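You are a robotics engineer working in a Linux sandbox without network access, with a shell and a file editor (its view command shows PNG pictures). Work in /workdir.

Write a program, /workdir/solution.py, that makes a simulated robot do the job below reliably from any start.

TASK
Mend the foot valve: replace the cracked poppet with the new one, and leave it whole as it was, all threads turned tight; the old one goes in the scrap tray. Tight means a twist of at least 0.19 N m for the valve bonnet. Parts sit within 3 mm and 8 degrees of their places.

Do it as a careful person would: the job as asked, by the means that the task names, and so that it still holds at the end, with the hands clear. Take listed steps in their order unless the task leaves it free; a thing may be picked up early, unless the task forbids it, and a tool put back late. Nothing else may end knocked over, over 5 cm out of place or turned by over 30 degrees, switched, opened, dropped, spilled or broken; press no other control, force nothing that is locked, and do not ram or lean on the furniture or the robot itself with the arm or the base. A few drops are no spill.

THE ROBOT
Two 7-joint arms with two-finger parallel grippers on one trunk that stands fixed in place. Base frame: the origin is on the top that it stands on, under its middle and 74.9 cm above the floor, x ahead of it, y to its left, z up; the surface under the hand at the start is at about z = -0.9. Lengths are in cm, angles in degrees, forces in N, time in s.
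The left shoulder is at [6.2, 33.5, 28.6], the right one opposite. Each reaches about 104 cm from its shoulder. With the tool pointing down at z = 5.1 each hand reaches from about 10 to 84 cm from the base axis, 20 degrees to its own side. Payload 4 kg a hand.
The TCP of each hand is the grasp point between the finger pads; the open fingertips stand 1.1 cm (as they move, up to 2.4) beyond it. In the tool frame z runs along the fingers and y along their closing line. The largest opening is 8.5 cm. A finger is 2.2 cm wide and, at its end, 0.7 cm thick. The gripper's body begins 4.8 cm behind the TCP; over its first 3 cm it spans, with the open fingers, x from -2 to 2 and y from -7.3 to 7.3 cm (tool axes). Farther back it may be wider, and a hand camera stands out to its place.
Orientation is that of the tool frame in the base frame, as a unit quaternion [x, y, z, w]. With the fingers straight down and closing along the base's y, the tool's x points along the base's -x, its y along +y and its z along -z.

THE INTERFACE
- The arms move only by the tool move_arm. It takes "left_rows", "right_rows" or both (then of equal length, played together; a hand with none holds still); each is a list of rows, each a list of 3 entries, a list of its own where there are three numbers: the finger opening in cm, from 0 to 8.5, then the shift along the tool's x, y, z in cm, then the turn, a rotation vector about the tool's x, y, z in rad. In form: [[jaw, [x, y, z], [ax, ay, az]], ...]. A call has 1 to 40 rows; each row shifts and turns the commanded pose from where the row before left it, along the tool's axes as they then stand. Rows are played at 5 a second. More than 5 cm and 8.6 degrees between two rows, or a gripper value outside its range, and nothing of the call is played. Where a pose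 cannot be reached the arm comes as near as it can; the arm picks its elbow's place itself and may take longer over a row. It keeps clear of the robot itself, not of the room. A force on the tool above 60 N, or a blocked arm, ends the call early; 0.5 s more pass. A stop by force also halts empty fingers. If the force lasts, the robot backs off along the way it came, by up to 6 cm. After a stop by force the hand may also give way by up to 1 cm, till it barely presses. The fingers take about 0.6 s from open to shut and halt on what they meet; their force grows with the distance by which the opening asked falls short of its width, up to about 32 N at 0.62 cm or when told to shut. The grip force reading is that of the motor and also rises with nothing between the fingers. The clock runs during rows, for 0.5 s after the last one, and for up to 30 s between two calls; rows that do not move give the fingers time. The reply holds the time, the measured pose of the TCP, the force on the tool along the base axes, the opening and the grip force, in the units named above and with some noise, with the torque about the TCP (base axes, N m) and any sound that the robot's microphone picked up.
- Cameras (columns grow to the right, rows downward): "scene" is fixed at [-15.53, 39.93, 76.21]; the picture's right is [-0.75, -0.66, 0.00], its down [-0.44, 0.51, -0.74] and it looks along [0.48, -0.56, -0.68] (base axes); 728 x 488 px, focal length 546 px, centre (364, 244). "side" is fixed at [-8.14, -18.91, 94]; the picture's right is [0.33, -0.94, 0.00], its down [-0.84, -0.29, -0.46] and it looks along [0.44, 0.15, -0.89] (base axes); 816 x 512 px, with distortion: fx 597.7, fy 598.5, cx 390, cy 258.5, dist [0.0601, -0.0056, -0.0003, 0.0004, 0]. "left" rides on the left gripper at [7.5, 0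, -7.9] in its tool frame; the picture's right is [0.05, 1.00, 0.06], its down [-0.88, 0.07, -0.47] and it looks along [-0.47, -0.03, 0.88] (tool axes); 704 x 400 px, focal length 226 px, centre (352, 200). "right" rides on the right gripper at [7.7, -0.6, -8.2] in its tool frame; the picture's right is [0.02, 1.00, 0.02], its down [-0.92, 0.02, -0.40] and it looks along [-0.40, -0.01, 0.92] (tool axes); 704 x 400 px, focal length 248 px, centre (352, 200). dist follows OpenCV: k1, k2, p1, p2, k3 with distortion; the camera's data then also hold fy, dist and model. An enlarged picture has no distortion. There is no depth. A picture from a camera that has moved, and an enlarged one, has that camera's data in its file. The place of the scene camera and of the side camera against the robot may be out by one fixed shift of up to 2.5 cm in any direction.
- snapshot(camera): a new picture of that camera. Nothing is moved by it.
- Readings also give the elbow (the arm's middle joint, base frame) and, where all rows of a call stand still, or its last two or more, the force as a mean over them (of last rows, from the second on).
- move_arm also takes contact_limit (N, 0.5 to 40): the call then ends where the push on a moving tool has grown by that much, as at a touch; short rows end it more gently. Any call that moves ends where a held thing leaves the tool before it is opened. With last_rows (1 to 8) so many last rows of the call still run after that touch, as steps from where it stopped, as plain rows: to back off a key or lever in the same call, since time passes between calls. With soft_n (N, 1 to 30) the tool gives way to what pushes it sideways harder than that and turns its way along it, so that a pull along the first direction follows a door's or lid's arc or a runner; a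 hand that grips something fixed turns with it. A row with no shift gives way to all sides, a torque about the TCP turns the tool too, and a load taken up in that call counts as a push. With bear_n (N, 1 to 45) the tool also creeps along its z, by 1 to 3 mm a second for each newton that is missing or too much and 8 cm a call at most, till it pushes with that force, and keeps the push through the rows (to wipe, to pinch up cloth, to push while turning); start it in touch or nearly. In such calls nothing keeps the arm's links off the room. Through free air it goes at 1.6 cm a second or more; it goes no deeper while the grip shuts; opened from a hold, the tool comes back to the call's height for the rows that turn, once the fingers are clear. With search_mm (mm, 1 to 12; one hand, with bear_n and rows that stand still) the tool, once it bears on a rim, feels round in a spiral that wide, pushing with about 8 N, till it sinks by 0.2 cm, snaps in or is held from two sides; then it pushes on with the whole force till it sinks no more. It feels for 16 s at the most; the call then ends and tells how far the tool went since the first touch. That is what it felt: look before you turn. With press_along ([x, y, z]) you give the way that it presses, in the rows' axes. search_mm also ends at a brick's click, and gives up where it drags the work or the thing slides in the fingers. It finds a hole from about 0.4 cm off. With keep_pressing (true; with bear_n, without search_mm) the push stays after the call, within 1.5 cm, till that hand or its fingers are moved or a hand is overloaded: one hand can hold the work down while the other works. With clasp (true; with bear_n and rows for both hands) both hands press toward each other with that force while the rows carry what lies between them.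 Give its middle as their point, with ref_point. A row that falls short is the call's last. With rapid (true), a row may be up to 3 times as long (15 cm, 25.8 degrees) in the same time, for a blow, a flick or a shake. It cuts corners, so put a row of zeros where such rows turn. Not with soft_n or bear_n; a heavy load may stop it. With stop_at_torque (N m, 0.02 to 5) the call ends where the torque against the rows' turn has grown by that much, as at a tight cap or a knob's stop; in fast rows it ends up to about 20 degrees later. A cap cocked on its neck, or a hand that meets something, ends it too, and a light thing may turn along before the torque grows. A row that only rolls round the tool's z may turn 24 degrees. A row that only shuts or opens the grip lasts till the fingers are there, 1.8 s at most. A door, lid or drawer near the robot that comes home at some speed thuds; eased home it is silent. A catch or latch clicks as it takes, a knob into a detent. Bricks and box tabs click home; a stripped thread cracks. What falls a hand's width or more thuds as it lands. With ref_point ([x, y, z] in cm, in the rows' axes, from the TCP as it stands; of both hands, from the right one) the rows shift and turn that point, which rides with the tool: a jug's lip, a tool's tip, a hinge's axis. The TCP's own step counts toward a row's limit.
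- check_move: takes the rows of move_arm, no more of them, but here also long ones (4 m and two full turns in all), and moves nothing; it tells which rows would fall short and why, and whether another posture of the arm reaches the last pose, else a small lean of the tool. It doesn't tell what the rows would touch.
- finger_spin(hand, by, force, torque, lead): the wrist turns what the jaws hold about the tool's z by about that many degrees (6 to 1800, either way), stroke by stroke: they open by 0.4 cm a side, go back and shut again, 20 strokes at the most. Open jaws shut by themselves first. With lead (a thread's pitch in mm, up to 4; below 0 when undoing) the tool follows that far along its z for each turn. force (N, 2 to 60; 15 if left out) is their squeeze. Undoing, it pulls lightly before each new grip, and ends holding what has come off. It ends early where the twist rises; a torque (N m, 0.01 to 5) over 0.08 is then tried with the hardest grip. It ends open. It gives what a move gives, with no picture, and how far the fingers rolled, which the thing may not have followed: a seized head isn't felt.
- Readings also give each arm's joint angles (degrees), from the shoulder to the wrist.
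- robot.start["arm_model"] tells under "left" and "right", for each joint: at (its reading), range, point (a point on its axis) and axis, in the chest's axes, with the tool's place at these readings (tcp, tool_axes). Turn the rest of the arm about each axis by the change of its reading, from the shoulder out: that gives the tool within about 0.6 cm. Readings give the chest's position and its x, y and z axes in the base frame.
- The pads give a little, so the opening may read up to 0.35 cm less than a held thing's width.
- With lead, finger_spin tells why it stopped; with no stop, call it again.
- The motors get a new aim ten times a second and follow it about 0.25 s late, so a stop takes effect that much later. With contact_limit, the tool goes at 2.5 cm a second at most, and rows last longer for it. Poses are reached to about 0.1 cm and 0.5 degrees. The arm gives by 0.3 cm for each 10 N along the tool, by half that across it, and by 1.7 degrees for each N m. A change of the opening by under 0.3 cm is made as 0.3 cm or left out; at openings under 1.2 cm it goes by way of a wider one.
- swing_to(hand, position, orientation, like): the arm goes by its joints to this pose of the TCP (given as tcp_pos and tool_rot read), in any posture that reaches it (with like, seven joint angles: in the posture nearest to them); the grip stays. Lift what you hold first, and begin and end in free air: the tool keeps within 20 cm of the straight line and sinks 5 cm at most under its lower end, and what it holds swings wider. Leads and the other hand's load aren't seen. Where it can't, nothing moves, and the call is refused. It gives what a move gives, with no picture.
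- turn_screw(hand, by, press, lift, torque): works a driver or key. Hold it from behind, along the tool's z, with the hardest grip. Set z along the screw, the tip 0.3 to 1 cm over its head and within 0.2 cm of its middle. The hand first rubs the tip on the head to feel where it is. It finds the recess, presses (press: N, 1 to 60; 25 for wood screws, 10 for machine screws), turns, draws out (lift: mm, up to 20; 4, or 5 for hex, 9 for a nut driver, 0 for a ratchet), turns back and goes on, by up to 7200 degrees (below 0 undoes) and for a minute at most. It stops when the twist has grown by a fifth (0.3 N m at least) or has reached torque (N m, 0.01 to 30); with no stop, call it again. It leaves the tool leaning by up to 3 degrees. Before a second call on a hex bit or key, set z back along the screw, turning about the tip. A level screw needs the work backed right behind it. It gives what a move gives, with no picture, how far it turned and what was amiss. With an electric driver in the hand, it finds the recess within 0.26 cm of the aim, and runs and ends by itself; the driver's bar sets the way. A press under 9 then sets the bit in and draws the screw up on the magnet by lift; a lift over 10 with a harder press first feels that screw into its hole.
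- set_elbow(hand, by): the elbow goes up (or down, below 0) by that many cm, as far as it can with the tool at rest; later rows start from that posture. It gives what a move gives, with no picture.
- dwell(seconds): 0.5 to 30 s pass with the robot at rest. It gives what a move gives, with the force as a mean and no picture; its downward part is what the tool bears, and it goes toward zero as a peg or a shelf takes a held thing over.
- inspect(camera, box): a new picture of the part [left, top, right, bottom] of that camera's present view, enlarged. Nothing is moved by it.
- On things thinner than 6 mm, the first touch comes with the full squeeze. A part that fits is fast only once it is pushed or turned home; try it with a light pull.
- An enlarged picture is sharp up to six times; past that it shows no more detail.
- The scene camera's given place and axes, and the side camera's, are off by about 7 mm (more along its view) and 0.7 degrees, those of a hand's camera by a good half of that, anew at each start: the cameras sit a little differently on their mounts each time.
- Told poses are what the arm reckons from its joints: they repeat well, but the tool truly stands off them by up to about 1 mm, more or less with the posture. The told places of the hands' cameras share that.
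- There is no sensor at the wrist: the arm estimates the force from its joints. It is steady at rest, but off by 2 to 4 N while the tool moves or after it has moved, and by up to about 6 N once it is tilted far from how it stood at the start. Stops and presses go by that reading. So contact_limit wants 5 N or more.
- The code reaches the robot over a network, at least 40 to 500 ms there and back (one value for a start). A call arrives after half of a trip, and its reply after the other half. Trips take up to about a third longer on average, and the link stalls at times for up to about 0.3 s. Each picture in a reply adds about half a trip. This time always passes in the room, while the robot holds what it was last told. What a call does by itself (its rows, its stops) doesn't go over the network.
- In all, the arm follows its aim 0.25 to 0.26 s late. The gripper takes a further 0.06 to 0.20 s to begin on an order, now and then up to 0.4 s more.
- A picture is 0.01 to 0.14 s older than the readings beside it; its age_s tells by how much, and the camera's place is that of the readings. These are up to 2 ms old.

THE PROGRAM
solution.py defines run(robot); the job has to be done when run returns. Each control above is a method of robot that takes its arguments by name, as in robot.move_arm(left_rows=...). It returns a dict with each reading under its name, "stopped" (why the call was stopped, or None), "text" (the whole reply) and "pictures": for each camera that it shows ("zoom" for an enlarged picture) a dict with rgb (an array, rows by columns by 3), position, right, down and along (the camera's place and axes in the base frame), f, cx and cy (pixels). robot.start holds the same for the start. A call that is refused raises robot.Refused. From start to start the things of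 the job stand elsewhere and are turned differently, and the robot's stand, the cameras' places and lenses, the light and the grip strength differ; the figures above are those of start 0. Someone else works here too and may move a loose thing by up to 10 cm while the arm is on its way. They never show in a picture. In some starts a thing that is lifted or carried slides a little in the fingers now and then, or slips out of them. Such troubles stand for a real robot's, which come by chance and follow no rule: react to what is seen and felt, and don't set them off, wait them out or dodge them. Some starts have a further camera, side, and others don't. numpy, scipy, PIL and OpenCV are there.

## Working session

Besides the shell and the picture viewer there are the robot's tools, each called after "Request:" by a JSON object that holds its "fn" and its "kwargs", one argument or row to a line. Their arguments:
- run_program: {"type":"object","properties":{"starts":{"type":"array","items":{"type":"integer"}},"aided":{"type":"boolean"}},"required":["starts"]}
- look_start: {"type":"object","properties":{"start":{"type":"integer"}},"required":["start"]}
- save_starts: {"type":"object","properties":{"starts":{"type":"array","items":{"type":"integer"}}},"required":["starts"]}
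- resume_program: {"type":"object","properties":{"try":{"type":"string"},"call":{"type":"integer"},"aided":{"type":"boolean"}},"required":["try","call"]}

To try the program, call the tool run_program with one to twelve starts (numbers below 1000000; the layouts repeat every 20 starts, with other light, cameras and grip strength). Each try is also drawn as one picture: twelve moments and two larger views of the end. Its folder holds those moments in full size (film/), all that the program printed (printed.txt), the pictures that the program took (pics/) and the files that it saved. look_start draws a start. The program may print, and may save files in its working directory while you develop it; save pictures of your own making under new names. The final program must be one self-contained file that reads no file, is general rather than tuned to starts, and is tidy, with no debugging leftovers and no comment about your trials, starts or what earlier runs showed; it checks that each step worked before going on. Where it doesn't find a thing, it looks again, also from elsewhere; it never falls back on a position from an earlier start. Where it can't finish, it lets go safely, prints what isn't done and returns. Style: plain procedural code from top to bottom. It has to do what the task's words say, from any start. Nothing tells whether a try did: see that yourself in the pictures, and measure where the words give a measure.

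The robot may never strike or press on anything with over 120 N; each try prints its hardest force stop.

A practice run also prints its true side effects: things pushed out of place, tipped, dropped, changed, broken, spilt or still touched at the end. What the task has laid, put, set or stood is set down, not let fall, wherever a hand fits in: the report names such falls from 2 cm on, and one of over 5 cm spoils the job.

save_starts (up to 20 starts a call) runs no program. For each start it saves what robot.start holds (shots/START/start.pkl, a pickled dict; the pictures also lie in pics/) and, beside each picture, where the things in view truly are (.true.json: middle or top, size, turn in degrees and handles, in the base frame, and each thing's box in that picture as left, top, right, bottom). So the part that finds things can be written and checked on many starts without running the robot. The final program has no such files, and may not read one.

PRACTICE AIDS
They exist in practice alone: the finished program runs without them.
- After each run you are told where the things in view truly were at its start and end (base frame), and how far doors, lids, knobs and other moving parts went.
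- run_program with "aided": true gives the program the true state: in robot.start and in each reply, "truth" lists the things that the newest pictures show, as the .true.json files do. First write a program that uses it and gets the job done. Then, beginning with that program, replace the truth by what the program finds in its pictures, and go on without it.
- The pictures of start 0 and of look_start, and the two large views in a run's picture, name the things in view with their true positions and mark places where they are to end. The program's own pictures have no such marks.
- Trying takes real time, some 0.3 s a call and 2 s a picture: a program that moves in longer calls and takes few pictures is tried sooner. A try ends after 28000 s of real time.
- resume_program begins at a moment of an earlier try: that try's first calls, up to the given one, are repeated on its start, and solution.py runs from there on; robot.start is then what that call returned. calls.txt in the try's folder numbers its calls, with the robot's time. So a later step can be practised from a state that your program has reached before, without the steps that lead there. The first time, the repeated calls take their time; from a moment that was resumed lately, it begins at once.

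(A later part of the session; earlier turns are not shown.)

View /tmp/scenes0.png

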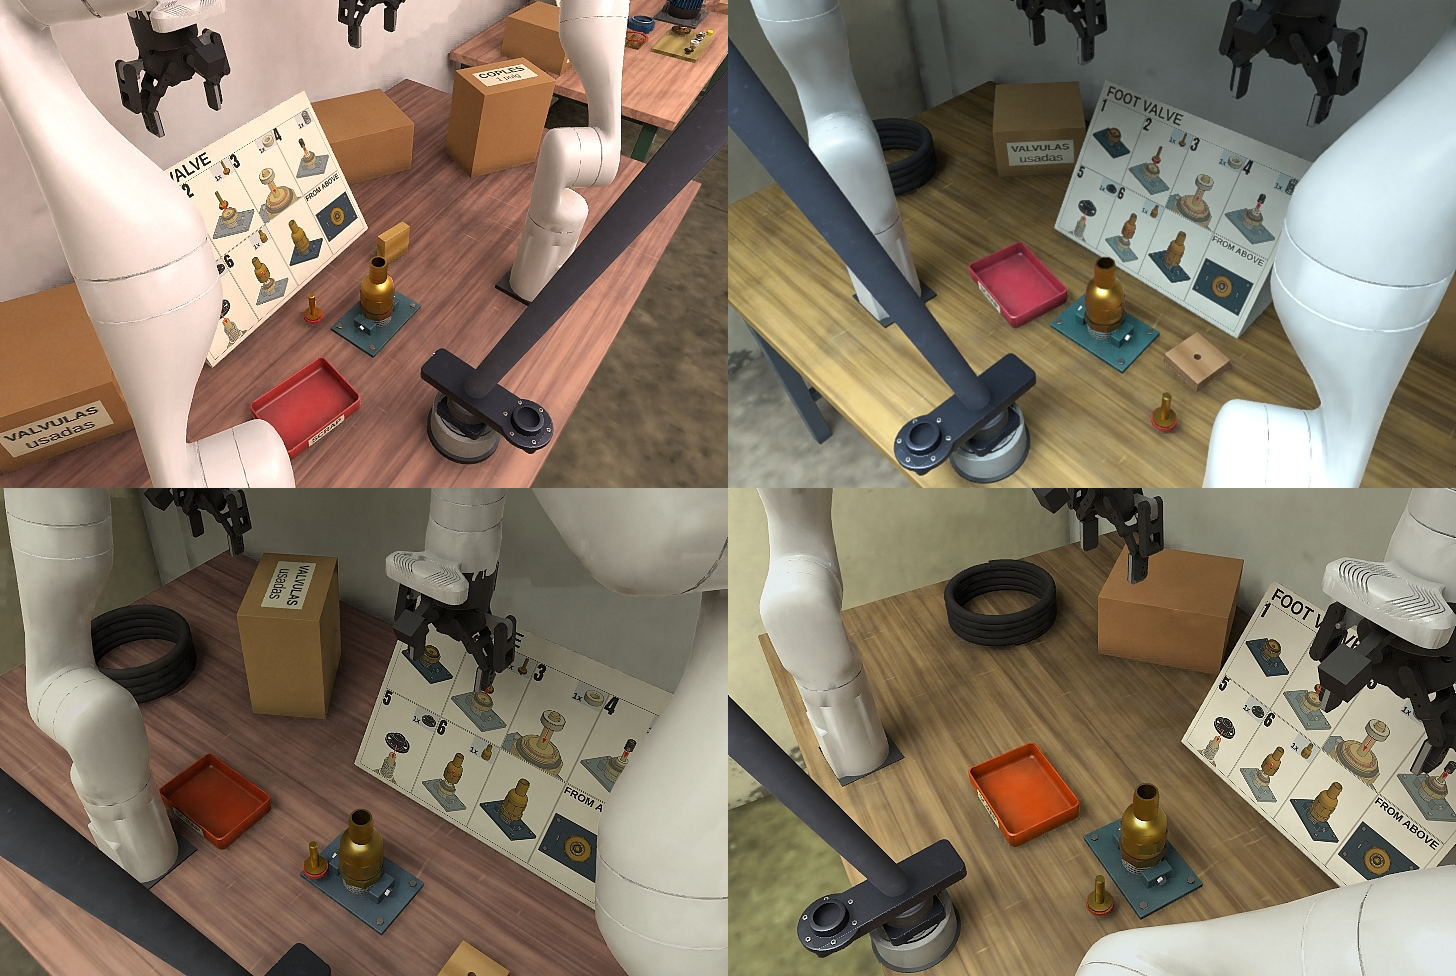

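View /tmp/scenes4.png

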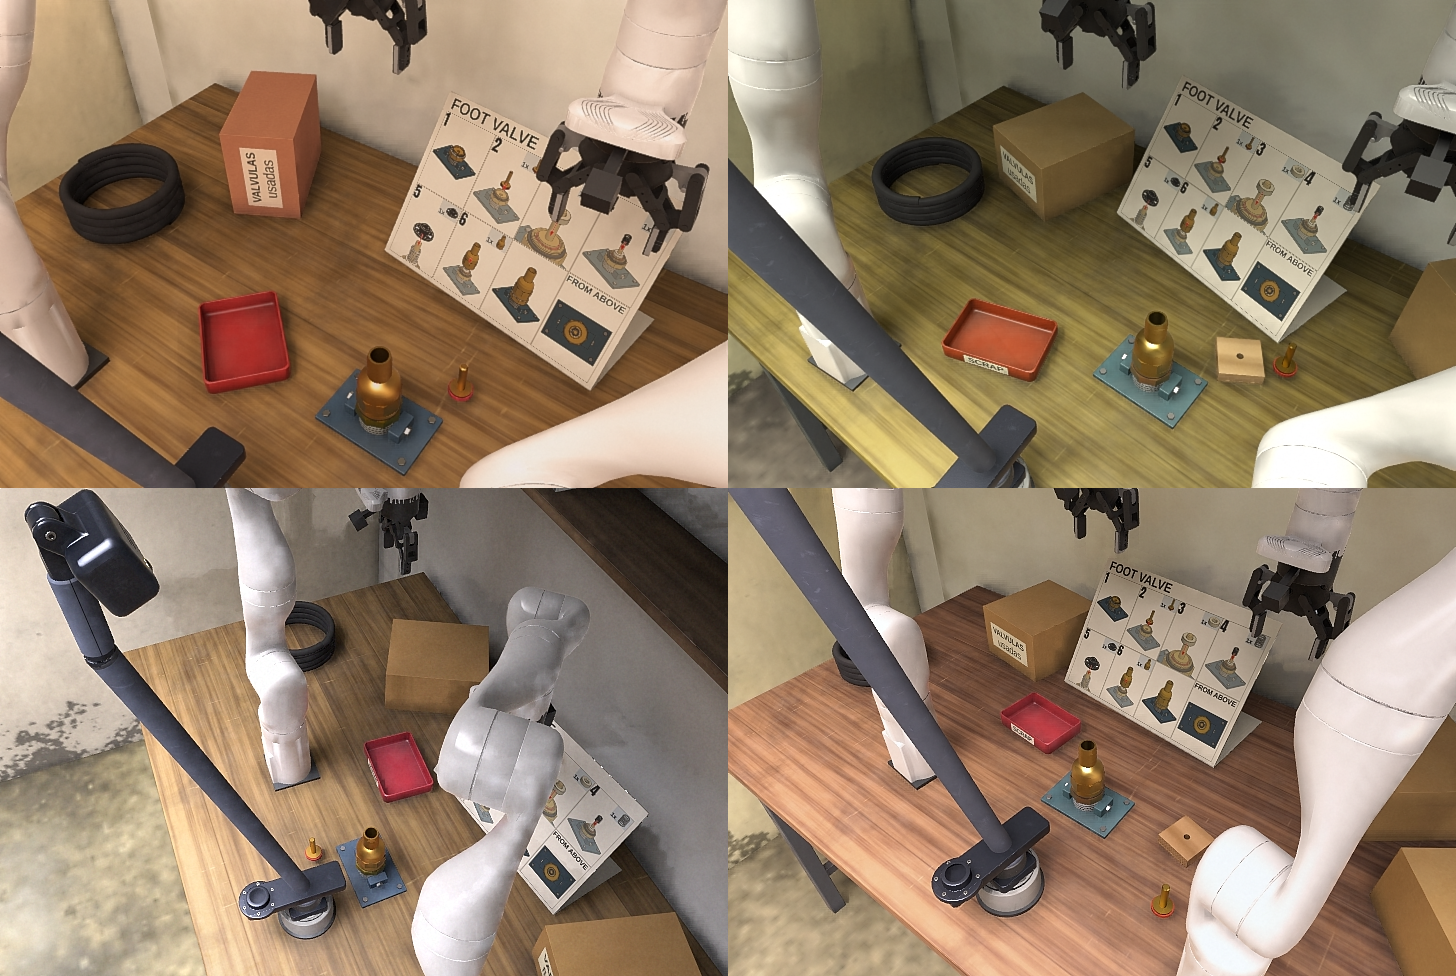

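View /tmp/scenes8.png

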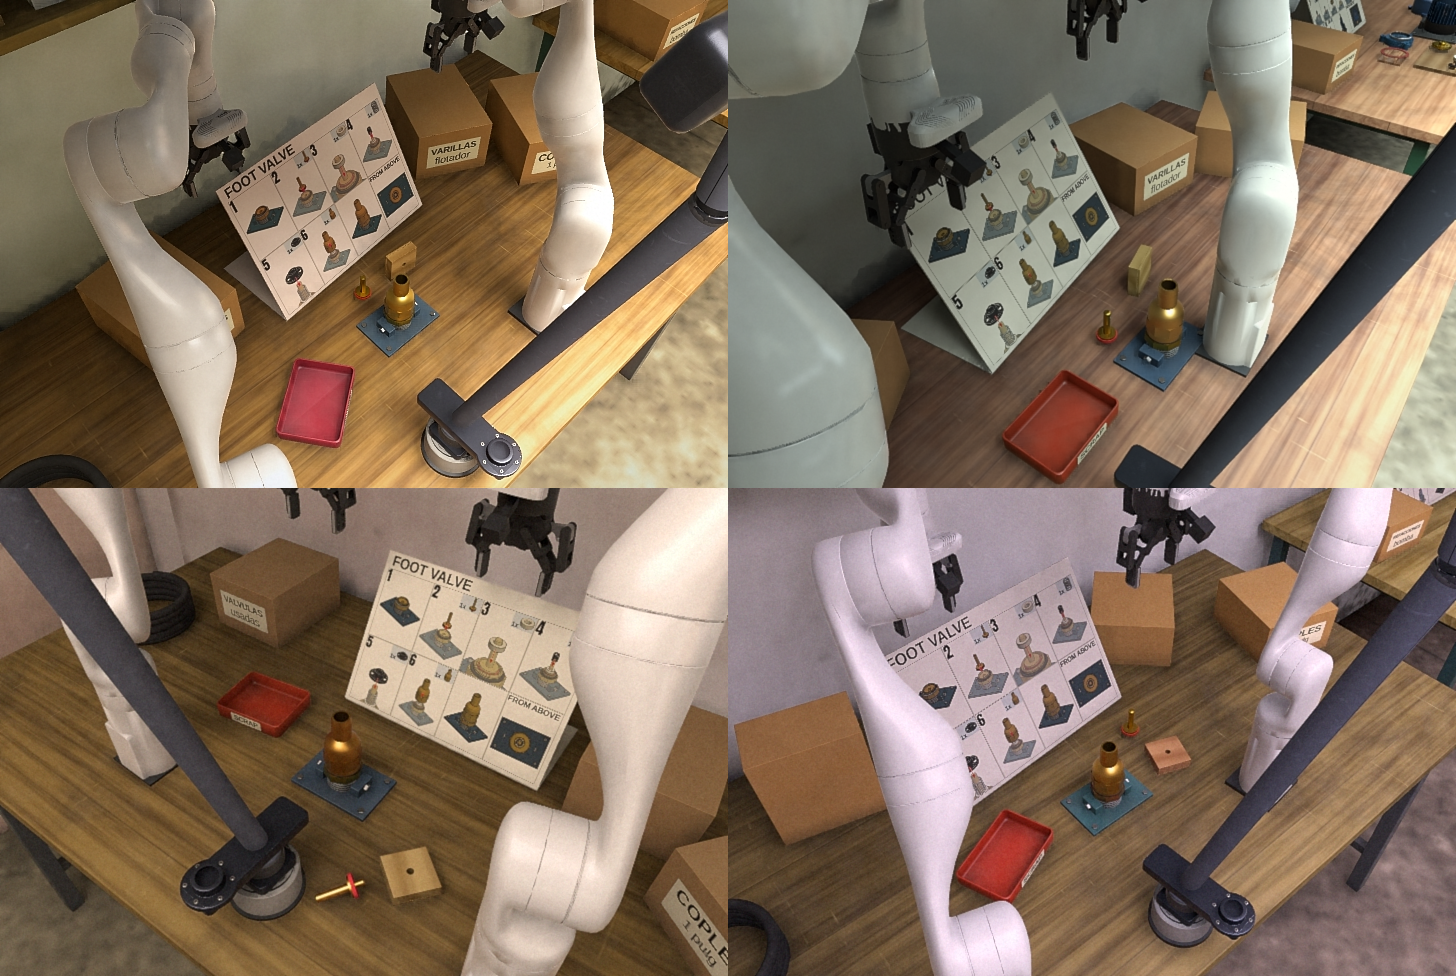

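View /tmp/scenes12.png

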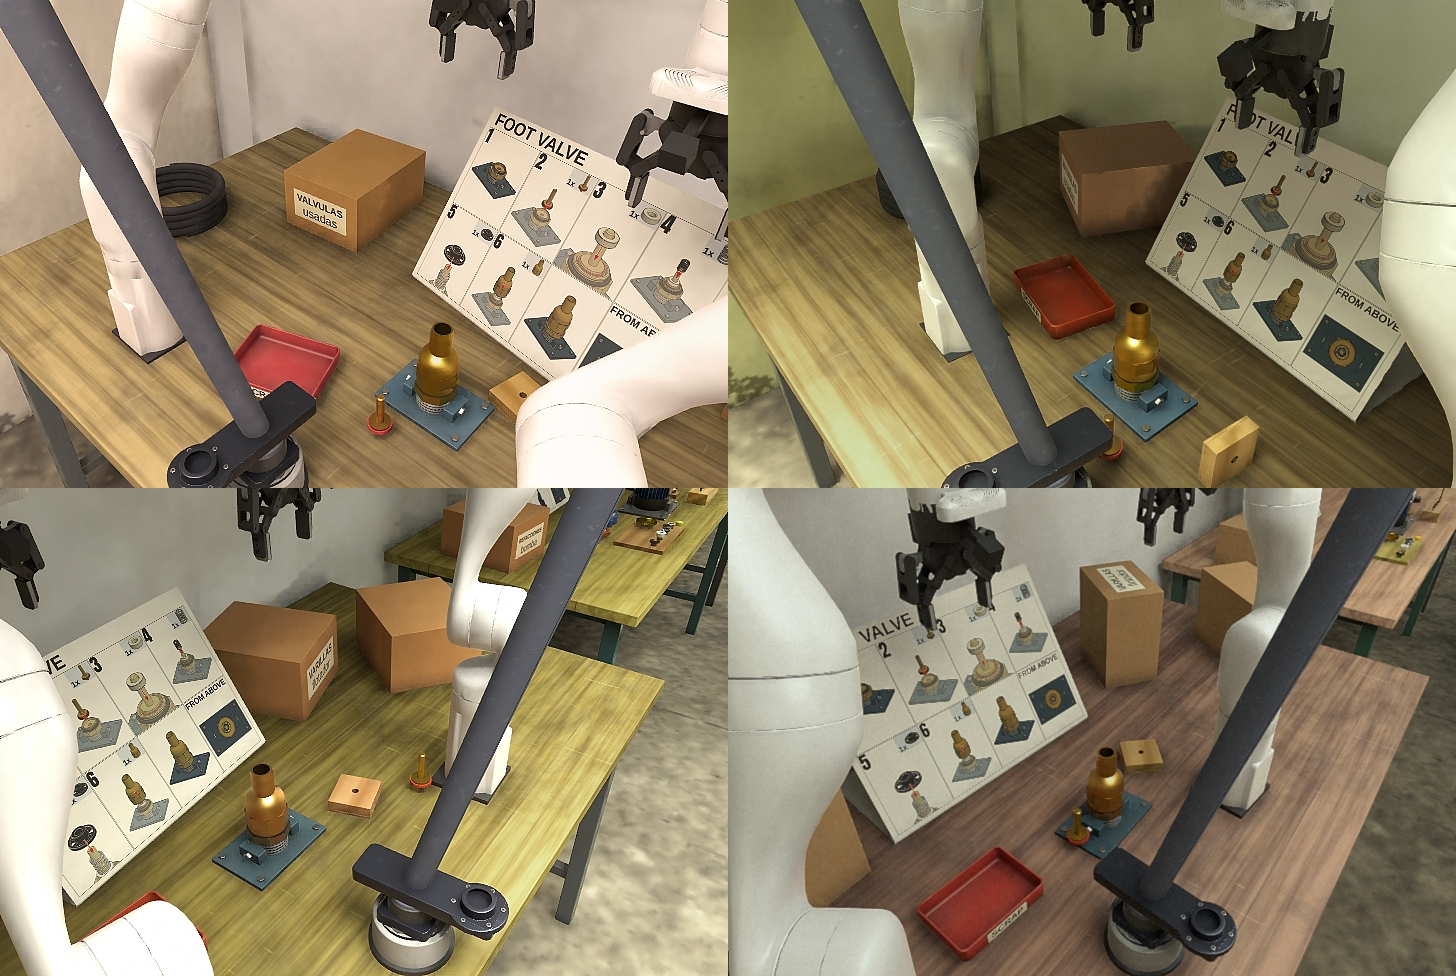

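View /tmp/scenes16.png

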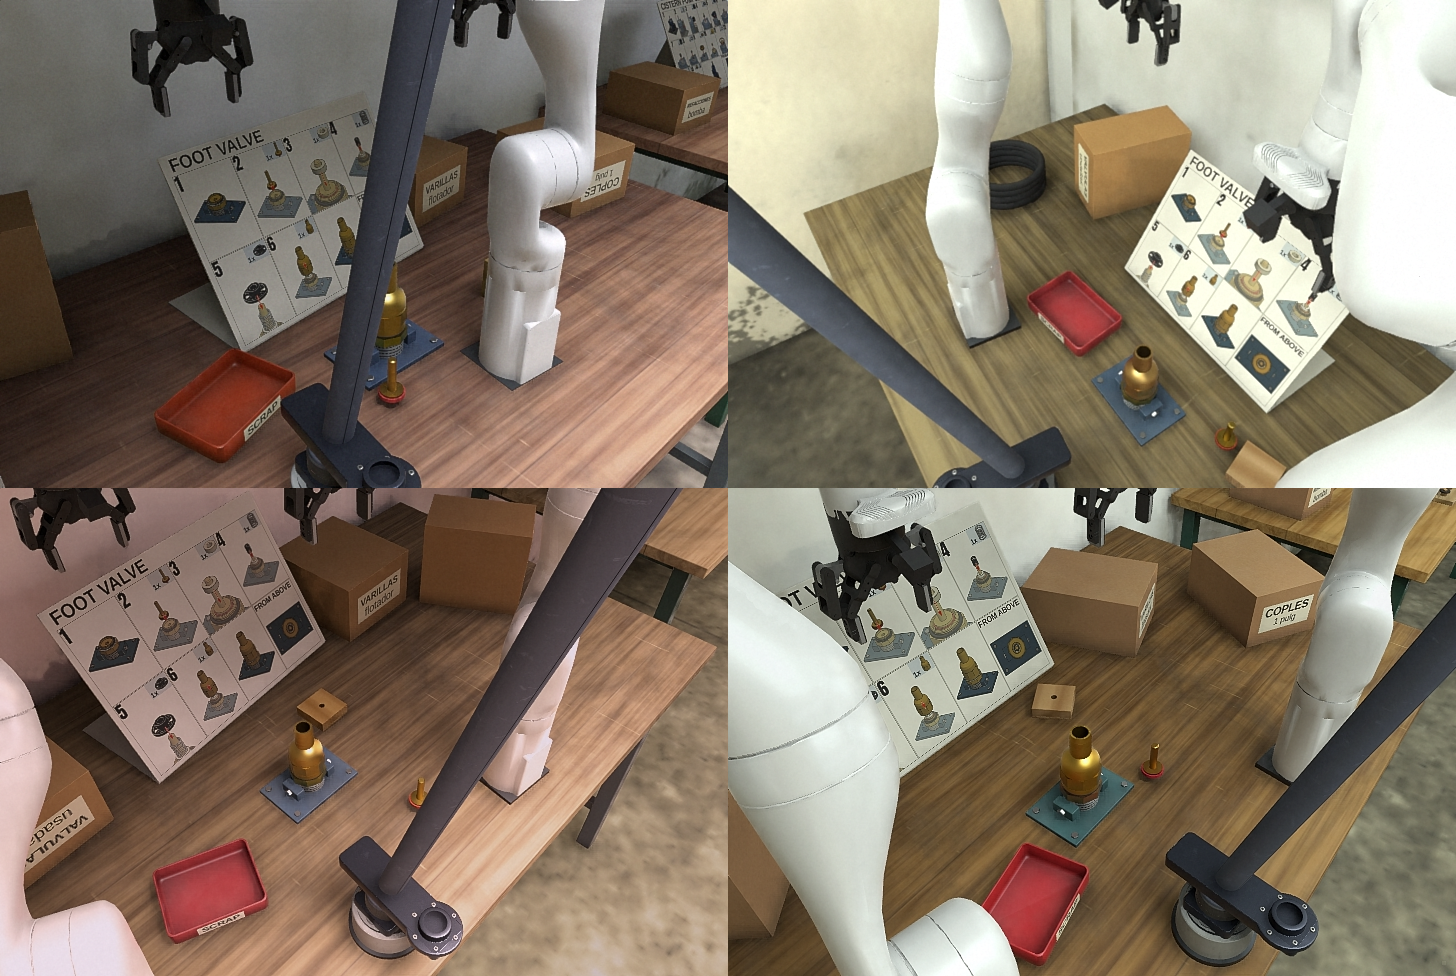

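```bash
mkdir -p /workdir/dev; cd /workdir; cat > dev/lib0.py <<'EOF'
import numpy as np, pickle
from scipy.spatial.transform import Rotation as Rot
from PIL import Image

S = {}
def upd(r):
    S['r'] = r
    return r
def init(robot):
    S['robot'] = robot; upd(robot.start)
    for h in ('left','right'):
        S[h] = dict(p=np.array(robot.start[h+'_tcp_pos'],float), R=Rot.from_quat(robot.start[h+'_tool_rot']).as_matrix(), jaw=min(8.5,robot.start[h+'_opening']))
def meas(h):
    r=S['r']; return np.array(r[h+'_tcp_pos'],float), Rot.from_quat(r[h+'_tool_rot']).as_matrix()
def down(yaw=0, pitch=0):
    return Rot.from_euler('z',yaw,degrees=True).as_matrix() @ np.diag([-1.,1,-1]) @ Rot.from_euler('y',pitch,degrees=True).as_matrix()
def rows_to(h,p,R,jaw,step=4.0,ang=8.0,p0=None,R0=None):
    p0 = S[h]['p'] if p0 is None else p0; R0 = S[h]['R'] if R0 is None else R0
    rv = Rot.from_matrix(R0.T@R).as_rotvec()
    n = max(1,int(np.ceil(np.linalg.norm(p-p0)/step)),int(np.ceil(np.degrees(np.linalg.norm(rv))/ang)))
    rows=[];Rc=R0
    for i in range(n):
        rows.append([float(jaw),(Rc.T@(p-p0)/n).tolist(),(rv/n).tolist()])
        Rc=Rc@Rot.from_rotvec(rv/n).as_matrix()
    return rows
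def brief(h,tag=''):
    r=S['r']
    print(tag,'t',r['time_s'],'p',r[h+'_tcp_pos'],'q',r[h+'_tool_rot'],'F',r[h+'_contact_force'],'M',r[h+'_moment'],'open',r[h+'_opening'],'g',r[h+'_gripper_force'],'j',r[h+'_joint angles'],'stop',r['stopped'])
def go(h,p=None,R=None,jaw=None,step=4.0,ang=8.0,hold=0,**kw):
    p = S[h]['p'] if p is None else np.array(p,float); R = S[h]['R'] if R is None else R
    jaw = S[h]['jaw'] if jaw is None else jaw
    rows=rows_to(h,p,R,jaw,step,ang)+[[float(jaw),[0,0,0],[0,0,0]]]*hold
    for i in range(0,len(rows),40):
        r=upd(S['robot'].move_arm(**{h+'_rows':rows[i:i+40]},**kw))
        if r['stopped']: break
    S[h].update(p=p,R=R,jaw=jaw)
    if r['stopped']:
        S[h]['p'],S[h]['R']=meas(h)
    brief(h,'go %s'%np.round(p,2))
    return r
def project(c,P):
    d=np.array(P,float)-c['position']; z=d@c['along']
    return np.array([c['cx']+c['f']*(d@c['right'])/z, c['cy']+c.get('fy',c['f'])*(d@c['down'])/z]).T
def thing(name,r=None):
    r=r or S['r']
    t=r['truth']
    if isinstance(t,dict): t=t['things']
    for x in t:
        if x['name']==name and 'centre' in x: return x
EOF
cat dev/lib0.py > solution.py; cat >> solution.py <<'EOF'
def run(robot):
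    init(robot)
    print(robot.start.get('truth'))
    print([a for a in dir(robot) if not a.startswith('_')])
    r=go('right',[33,-10,26],down(0,-20))
    print(r['text']); print(r.keys(), r['pictures'].keys())
    r=robot.snapshot(camera='right')
    print(r['text']); print(r.keys(), r['pictures'].keys())
    for b in ([280,70,430,180],[410,90,570,220],[280,150,430,260],[400,180,560,290]):
        r=robot.inspect(camera='side',box=b)
    print(r['text']); print(r.keys(), r['pictures'].keys())
    print({k:(v if k!='rgb' else v.shape) for k,v in r['pictures']['zoom'].items()})
    r=robot.inspect(camera='scene',box=[290,245,430,365])
EOF
```

```text
(no output)
```

Request:
{"fn": "run_program", "kwargs": {
  "starts": [0],
  "aided": true
}}

```text
start 0: the program ran to its end; ended at 3 s after 7 calls; force stops 0; side effects: none; picture: runs/003_start0/film.png
truly, at the start (base frame, cm): new poppet middle [31.7, 0.0, 2.5], turned 153.0 degrees; stem guide middle [23.5, -7.7, 8.6], turned -87.0 degrees; valve bonnet middle [23.5, -7.7, 8.6], turned -87.0 degrees; scrap tray top [19.9, 13.5, -0.5], turned -99.0 degrees; leaflet middle [48.5, -2.6, 12.7], turned -86.0 degrees; float arm carton middle [59.8, -42.6, 5.4], turned -25.0 degrees; poppet block middle [31.5, -22.1, 2.4], turned -97.0 degrees; check valve carton middle [50.9, 35.7, 5.4], turned -116.0 degrees
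truly, at the end (base frame, cm): new poppet middle [31.7, 0.0, 2.5], turned 153.0 degrees; stem guide middle [23.5, -7.7, 8.6], turned -87.0 degrees; valve bonnet middle [23.5, -7.7, 8.6], turned -87.0 degrees; scrap tray top [19.9, 13.5, -0.5], turned -99.0 degrees; leaflet middle [48.5, -2.6, 12.7], turned -86.0 degrees; poppet block middle [31.5, -22.1, 2.4], turned -97.0 degrees; scrap tray middle [19.9, 13.5, 0.6], turned -99.0 degrees; check valve carton middle [50.9, 35.7, 5.4], turned -116.0 degrees
-99.0}, {'name': 'leaflet', 'centre': [48.5, -2.6, 12.7], 'size': [43.2, 19.8, 27.3], 'yaw': -86.0, 'tilt': 0, 'foot_top_z': [-0.9, 26.4]}, {'name': 'float arm carton', 'centre': [59.8, -42.6, 5.4], 'size': [18.3, 21.5, 12.5], 'yaw': -25.0, 'tilt': 0, 'foot_top_z': [-0.9, 11.6]}, {'name': 'poppet block', 'centre': [31.5, -22.1, 2.4], 'size': [6.7, 6.7, 2.1], 'yaw': -97.0, 'tilt': 90, 'foot_top_z': [-0.9, 5.8]}, {'name': 'check valve carton', 'centre': [50.9, 35.7, 5.4], 'size': [18.3, 21.5, 12.5], 'yaw': -116.0, 'tilt': 0, 'foot_top_z': [-0.9, 11.6]}]
['Refused', 'start']
go [ 33. -10.  26.] t 2.2 p [33.01, -9.98, 26.04] q [0.002, 0.985, -0.004, 0.175] F [-1.8, -0.9, 0.7] M [0.29, -0.17, 0.02] open 8.52 g 0.2 j [-12.7, 9.9, -74.8, 116.6, 33.7, 55.7, 100.5] stop None
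time_s: 2.2
left_tcp_pos: [45.38, 7.31, 38.48]
left_tool_rot: [0.0, 1.0, 0.0, 0.0]
left_contact_force: [0.2, 0.0, -0.1]
left_moment: [-0.04, 0.02, -0.05]
left_opening: 8.52
left_gripper_force: 0.0
left_joint angles: [24.8, 22.6, -13.6, 64.6, 5.2, 93.4, 142.9]
left_elbow: [20.81, 26.81, 67.5]
right_tcp_pos: [33.01, -9.98, 26.04]
right_tool_rot: [0.002, 0.985, -0.004, 0.175]
right_contact_force: [-1.8, -0.9, 0.7]
right_moment: [0.29, -0.17, 0.02]
right_opening: 8.52
right_gripper_force: 0.2
right_joint angles: [-12.7, 9.9, -74.8, 116.6, 33.7, 55.7, 100.5]
right_elbow: [12.2, -35.39, 70.09]
right joints allow a turn about the tool's z of: [280.0, -120.0]
chest position: [0.0, -0.0, 28.58]
chest axes: [[1.0, 0.0, 0.0], [0.0, 1.0, 0.0], [0.0, 0.0, 1.0]]
dict_keys(['stopped', 'text', 'time_s', 'left_tcp_pos', 'left_tool_rot', 'left_contact_force', 'left_moment', 'left_opening', 'left_gripper_force', 'left_joint angles', 'left_elbow', 'right_tcp_pos', 'right_tool_rot', 'right_contact_force', 'right_moment', 'right_opening', 'right_gripper_force', 'right_joint angles', 'right_elbow', "right joints allow a turn about the tool's z of", 'chest position', 'chest axes', 'truth', 'pictures']) dict_keys([])
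taken
dict_keys(['stopped', 'text', 'taken', 'truth', 'pictures']) dict_keys(['right'])
4.65 times; it has an f, cx and cy of its own
dict_keys(['stopped', 'text', '4.65 times; it has an f, cx and cy of its own', 'truth', 'pictures']) dict_keys(['zoom'])
{'position': array([ -8.14, -18.91,  94.  ]), 'right': array([ 0.3318, -0.9433,  0.    ]), 'down': array([-0.8355, -0.2939, -0.4643]), 'along': array([ 0.438 ,  0.154 , -0.8857]), 'f': 2777.9, 'cx': -8.3, 'cy': 363.8, 'age_s': 0.043, 'rgb': (510, 816, 3)}
```

```bash
cd /workdir; ls -R runs/003_start0; cat runs/003_start0/calls.txt; cat > dev/mont.py <<'EOF'
import sys
from PIL import Image, ImageDraw
def mont(files,out,cols=2,w=None,label=True):
    ims=[Image.open(f).convert('RGB') if isinstance(f,str) else (f if isinstance(f,Image.Image) else Image.fromarray(f)) for f in files]
    if w: ims=[i.resize((w,int(i.height*w/i.width)),Image.LANCZOS) for i in ims]
    W=max(i.width for i in ims);H=max(i.height for i in ims)
    m=Image.new('RGB',(W*cols,H*((len(ims)+cols-1)//cols)))
    d=ImageDraw.Draw(m)
    for k,i in enumerate(ims):
        m.paste(i,((k%cols)*W,(k//cols)*H))
        if label and isinstance(files[k],str): d.text(((k%cols)*W+2,(k//cols)*H+2),files[k].replace('runs/','').replace('/pics','').replace('.png',''),fill=(0,255,255))
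    m.save(out)
if __name__=='__main__':
    mont(sys.argv[4:],sys.argv[1],int(sys.argv[2]),int(sys.argv[3]) or None)
EOF
python3 dev/mont.py /tmp/m.png 2 0 runs/003_start0/pics/*zoom*.png runs/003_start0/pics/00[1-9]*right.png
```

```text
runs/003_start0:
calls.txt
film
film.png
pics
printed.txt
solution.py

runs/003_start0/film:
00_0s.png
01_0s.png
02_0s.png
03_0s.png
04_0s.png
05_0s.png
06_3s.png
07_3s.png
08_3s.png
09_3s.png
10_3s.png
11_3s.png

runs/003_start0/pics:
000_left.json
000_left.png
000_right.json
000_right.png
000_scene.json
000_scene.png
000_side.json
000_side.png
002_right.json
002_right.png
003_zoom.json
003_zoom.png
004_zoom.json
004_zoom.png
005_zoom.json
005_zoom.png
006_zoom.json
006_zoom.png
007_zoom.json
007_zoom.png
1 2.2 s move_arm
2 2.2 s snapshot
3 2.3 s inspect
4 2.4 s inspect
5 2.5 s inspect
6 2.6 s inspect
7 2.7 s inspect
```

View /tmp/m.png

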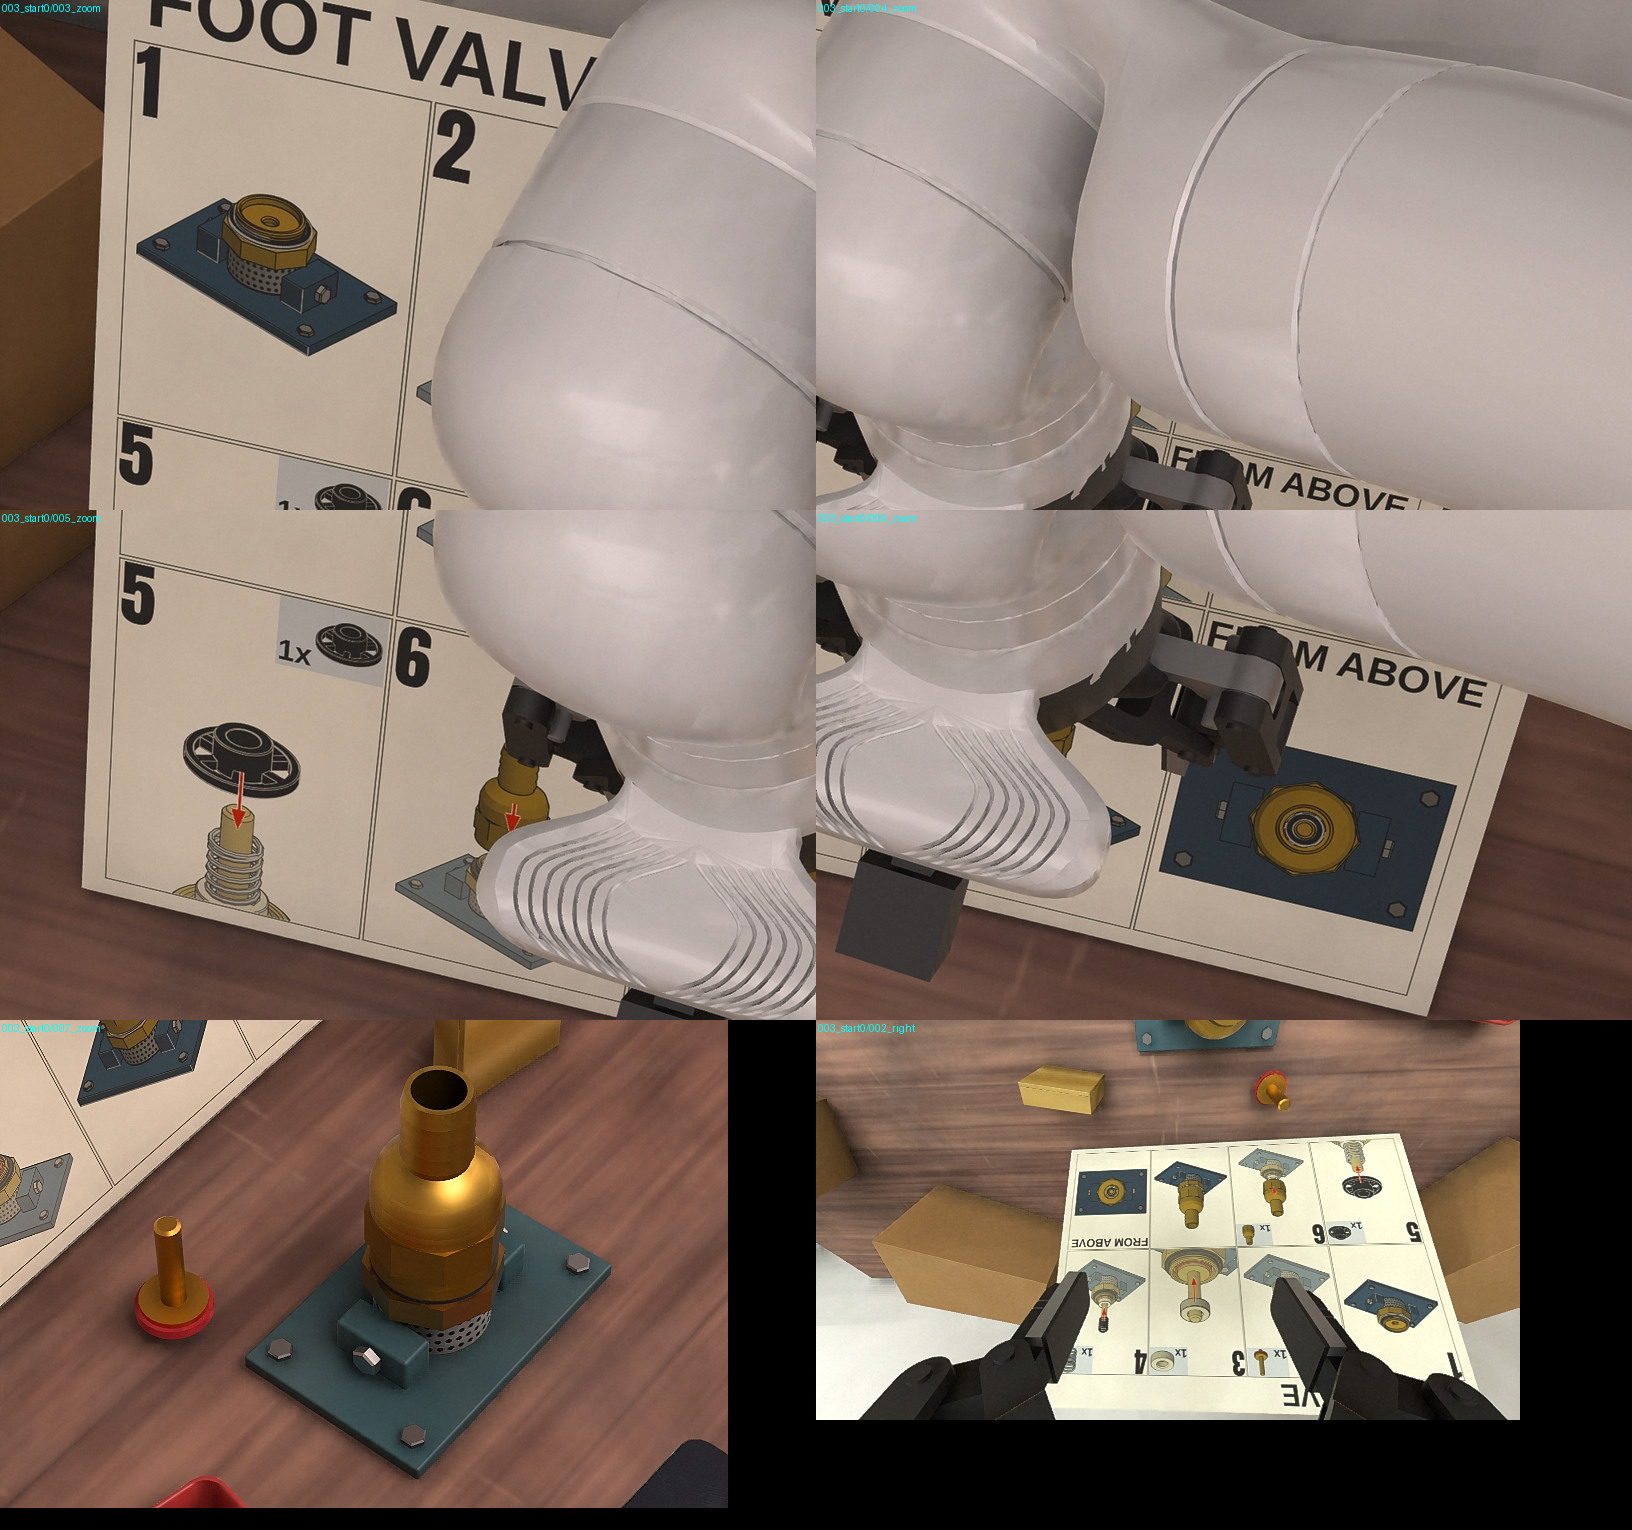

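```bash
cd /workdir; cat >> dev/lib0.py <<'EOF'
def snap(c):
    r=S['robot'].snapshot(camera=c); S['truth']=r.get('truth'); return r['pictures'][c]
def cam_now(c):
    p0=S['robot'].start['pictures'].get(c) if c not in S.get('cams',{}) else None
    if c not in S.setdefault('cams',{}):
        p0=snap(c)
        if c in('left','right'):
            p,R=meas(c)
            p0=dict(p0,position=R.T@(p0['position']-p),right=R.T@p0['right'],down=R.T@p0['down'],along=R.T@p0['along'])
        S['cams'][c]=p0
    k=dict(S['cams'][c])
    if c in('left','right'):
        p,R=meas(c)
        k.update(position=p+R@k['position'],right=R@k['right'],down=R@k['down'],along=R@k['along'])
    return k
def zoom(c,P,half):
    k=cam_now(c); u,v=project(k,P); z=(np.array(P)-k['position'])@k['along']
    H,W=k['rgb'].shape[:2]
    hh=min(H/2,max(half*k['f']/z,H/12)); hw=hh*W/H
    u=np.clip(u,hw,W-hw); v=np.clip(v,hh,H-hh)
    r=S['robot'].inspect(camera=c,box=[int(round(u-hw)),int(round(v-hh)),int(round(u+hw)),int(round(v+hh))])
    S['truth']=r.get('truth')
    return r['pictures']['zoom']
def extra(r):
    return [l for l in r['text'].split('\n') if not l.startswith(('left_','right_','chest','time_s'))]
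def ptruth():
    for x in S.get('truth') or []:
        if 'carton' not in x['name'] and x['name'] not in('leaflet','scrap tray','suction hose coil'): print('   T',{k:v for k,v in x.items() if k!='box'})
def spin(h,**kw):
    r=upd(S['robot'].finger_spin(hand=h,**kw)); S[h]['p'],S[h]['R']=meas(h)
    brief(h,'spin'); print(extra(r)); return r
EOF
cat dev/lib0.py > solution.py; cat >> solution.py <<'EOF'
def run(robot):
    init(robot)
    for b in ([340,85,470,185],[440,100,575,215]):
        r=robot.inspect(camera='side',box=b)
    b=thing('valve bonnet'); x,y,_=b['centre']; top=b['foot_top_z'][1]
    go('right',[x,y,33],down(0))
    snap('right')
    go('right',[x,y,top+4],down(0),jaw=5)
    zoom('right',[x,y,top],4)
    go('right',[x,y,top-1.2],down(0),jaw=5,step=1.5)
    go('right',jaw=0)
    zoom('right',[x,y,top],4)
    r=spin('right',by=-720,force=30,lead=-1.5)
    zoom('scene',[x,y,8],8); ptruth()
    r=spin('right',by=-1440,force=30,lead=-1.5)
    zoom('scene',[x,y,8],8); ptruth()
EOF
```

```text
(no output)
```

Request:
{"fn": "run_program", "kwargs": {
  "starts": [0],
  "aided": true
}}

```text
start 0: the program ran to its end; ended at 147 s after 15 calls; force stops 0; side effects: none; picture: runs/004_start0/film.png
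truly, at the start (base frame, cm): new poppet middle [31.7, 0.0, 2.5], turned 153.0 degrees; stem guide middle [23.5, -7.7, 8.6], turned -87.0 degrees; valve bonnet middle [23.5, -7.7, 8.6], turned -87.0 degrees; scrap tray top [19.9, 13.5, -0.5], turned -99.0 degrees; leaflet middle [48.5, -2.6, 12.7], turned -86.0 degrees; float arm carton middle [59.8, -42.6, 5.4], turned -25.0 degrees; poppet block middle [31.5, -22.1, 2.4], turned -97.0 degrees; check valve carton middle [50.9, 35.7, 5.4], turned -116.0 degrees
truly, at the end (base frame, cm): new poppet middle [31.7, 0.0, 2.5], turned 153.0 degrees; stem guide middle [23.5, -7.7, 8.6], turned -87.0 degrees; valve bonnet middle [23.5, -7.7, 9.2], turned -128.0 degrees; scrap tray top [19.9, 13.5, -0.5], turned -99.0 degrees; poppet block middle [31.5, -22.1, 2.4], turned -97.0 degrees; leaflet middle [48.5, -2.6, 12.7], turned -86.0 degrees; scrap tray middle [19.9, 13.5, 0.6], turned -99.0 degrees; check valve carton middle [50.9, 35.7, 5.4], turned -116.0 degrees
go [23.5 -7.7 33. ] t 2.6 p [23.46, -7.65, 33.05] q [0.0, 1.0, -0.001, 0.001] F [-0.2, -1.9, 1.9] M [0.31, -0.06, 0.16] open 8.52 g 0.0 j [-18.8, 9.4, -83.0, 100.6, 9.6, 78.5, 113.9] stop None
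go [23.5 -7.7 17.5] t 4.0 p [23.46, -7.64, 17.52] q [0.0, 1.0, -0.002, -0.001] F [0.0, -0.8, 1.2] M [0.11, 0.05, 0.1] open 5.04 g 0.1 j [5.1, 23.0, -64.7, 120.7, 26.5, 52.4, 95.1] stop None
go [23.5 -7.7 12.3] t 5.6 p [23.49, -7.66, 12.28] q [-0.001, 1.0, -0.001, -0.001] F [0.6, -0.7, 2.6] M [0.02, 0.01, 0.13] open 4.99 g 0.0 j [13.0, 28.5, -56.3, 125.6, 35.2, 43.5, 87.0] stop None
go [23.5 -7.7 12.3] t 7.2 p [23.5, -7.7, 12.32] q [0.0, 1.0, -0.002, 0.0] F [0.2, -2.5, 1.9] M [-0.01, -0.04, 0.07] open 3.05 g 32.1 j [13.0, 28.4, -56.4, 125.6, 35.2, 43.6, 87.0] stop None
spin t 76.7 p [23.52, -7.74, 12.73] q [0.867, -0.498, -0.002, -0.001] F [0.7, 0.4, 1.2] M [0.01, 0.02, 0.16] open 4.68 g 0.1 j [2.6, 58.4, -93.9, 125.3, 61.5, 74.9, 175.0] stop None
['fingers rolled: -720.0', 'strokes: 6']
   T {'name': 'new poppet', 'centre': [31.7, 0.0, 2.5], 'size': [3.4, 3.4, 6.9], 'yaw': 153.0, 'tilt': 0, 'foot_top_z': [-0.9, 6.0]}
   T {'name': 'stem guide', 'centre': [23.5, -7.7, 8.6], 'size': [4.1, 4.1, 1.3], 'yaw': -87.0, 'tilt': 0, 'foot_top_z': [8.0, 9.3]}
   T {'name': 'valve bonnet', 'centre': [23.5, -7.7, 9.0], 'size': [5.6, 5.6, 9.7], 'yaw': -127.0, 'tilt': 0, 'foot_top_z': [4.2, 13.9]}
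   T {'name': 'poppet block', 'centre': [31.5, -22.1, 2.4], 'size': [6.7, 6.7, 2.1], 'yaw': -97.0, 'tilt': 90, 'foot_top_z': [-0.9, 5.8]}
spin t 146.8 p [23.56, -7.76, 12.95] q [0.866, -0.5, -0.001, 0.004] F [0.4, 0.8, -0.5] M [-0.21, 0.07, 0.16] open 4.39 g 0.0 j [2.8, 58.9, -94.4, 124.6, 61.0, 76.2, 175.1] stop None
['fingers rolled: -720.0', 'strokes: 5']
   T {'name': 'new poppet', 'centre': [31.7, 0.0, 2.5], 'size': [3.4, 3.4, 6.9], 'yaw': 153.0, 'tilt': 0, 'foot_top_z': [-0.9, 6.0]}
   T {'name': 'stem guide', 'centre': [23.5, -7.7, 8.6], 'size': [4.1, 4.1, 1.3], 'yaw': -87.0, 'tilt': 0, 'foot_top_z': [8.0, 9.3]}
   T {'name': 'valve bonnet', 'centre': [23.5, -7.7, 9.2], 'size': [5.6, 5.6, 9.7], 'yaw': -128.0, 'tilt': 0, 'foot_top_z': [4.4, 14.1]}
   T {'name': 'poppet block', 'centre': [31.5, -22.1, 2.4], 'size': [6.7, 6.7, 2.1], 'yaw': -97.0, 'tilt': 90, 'foot_top_z': [-0.9, 5.8]}
```

```bash
cd /workdir; cat runs/004_start0/calls.txt; python3 dev/mont.py /tmp/m.png 2 0 $(ls runs/004_start0/pics/*.png | grep -v 000_ | head -6)
```

```text
1 0.1 s inspect
2 0.2 s inspect
3 2.6 s move_arm
4 2.6 s snapshot
5 4.0 s move_arm
6 4.1 s snapshot
7 4.2 s inspect
8 5.6 s move_arm
9 7.2 s move_arm
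10 7.3 s inspect
11 76.7 s finger_spin
12 76.8 s snapshot
13 76.9 s inspect
14 146.8 s finger_spin
15 146.8 s inspect
```

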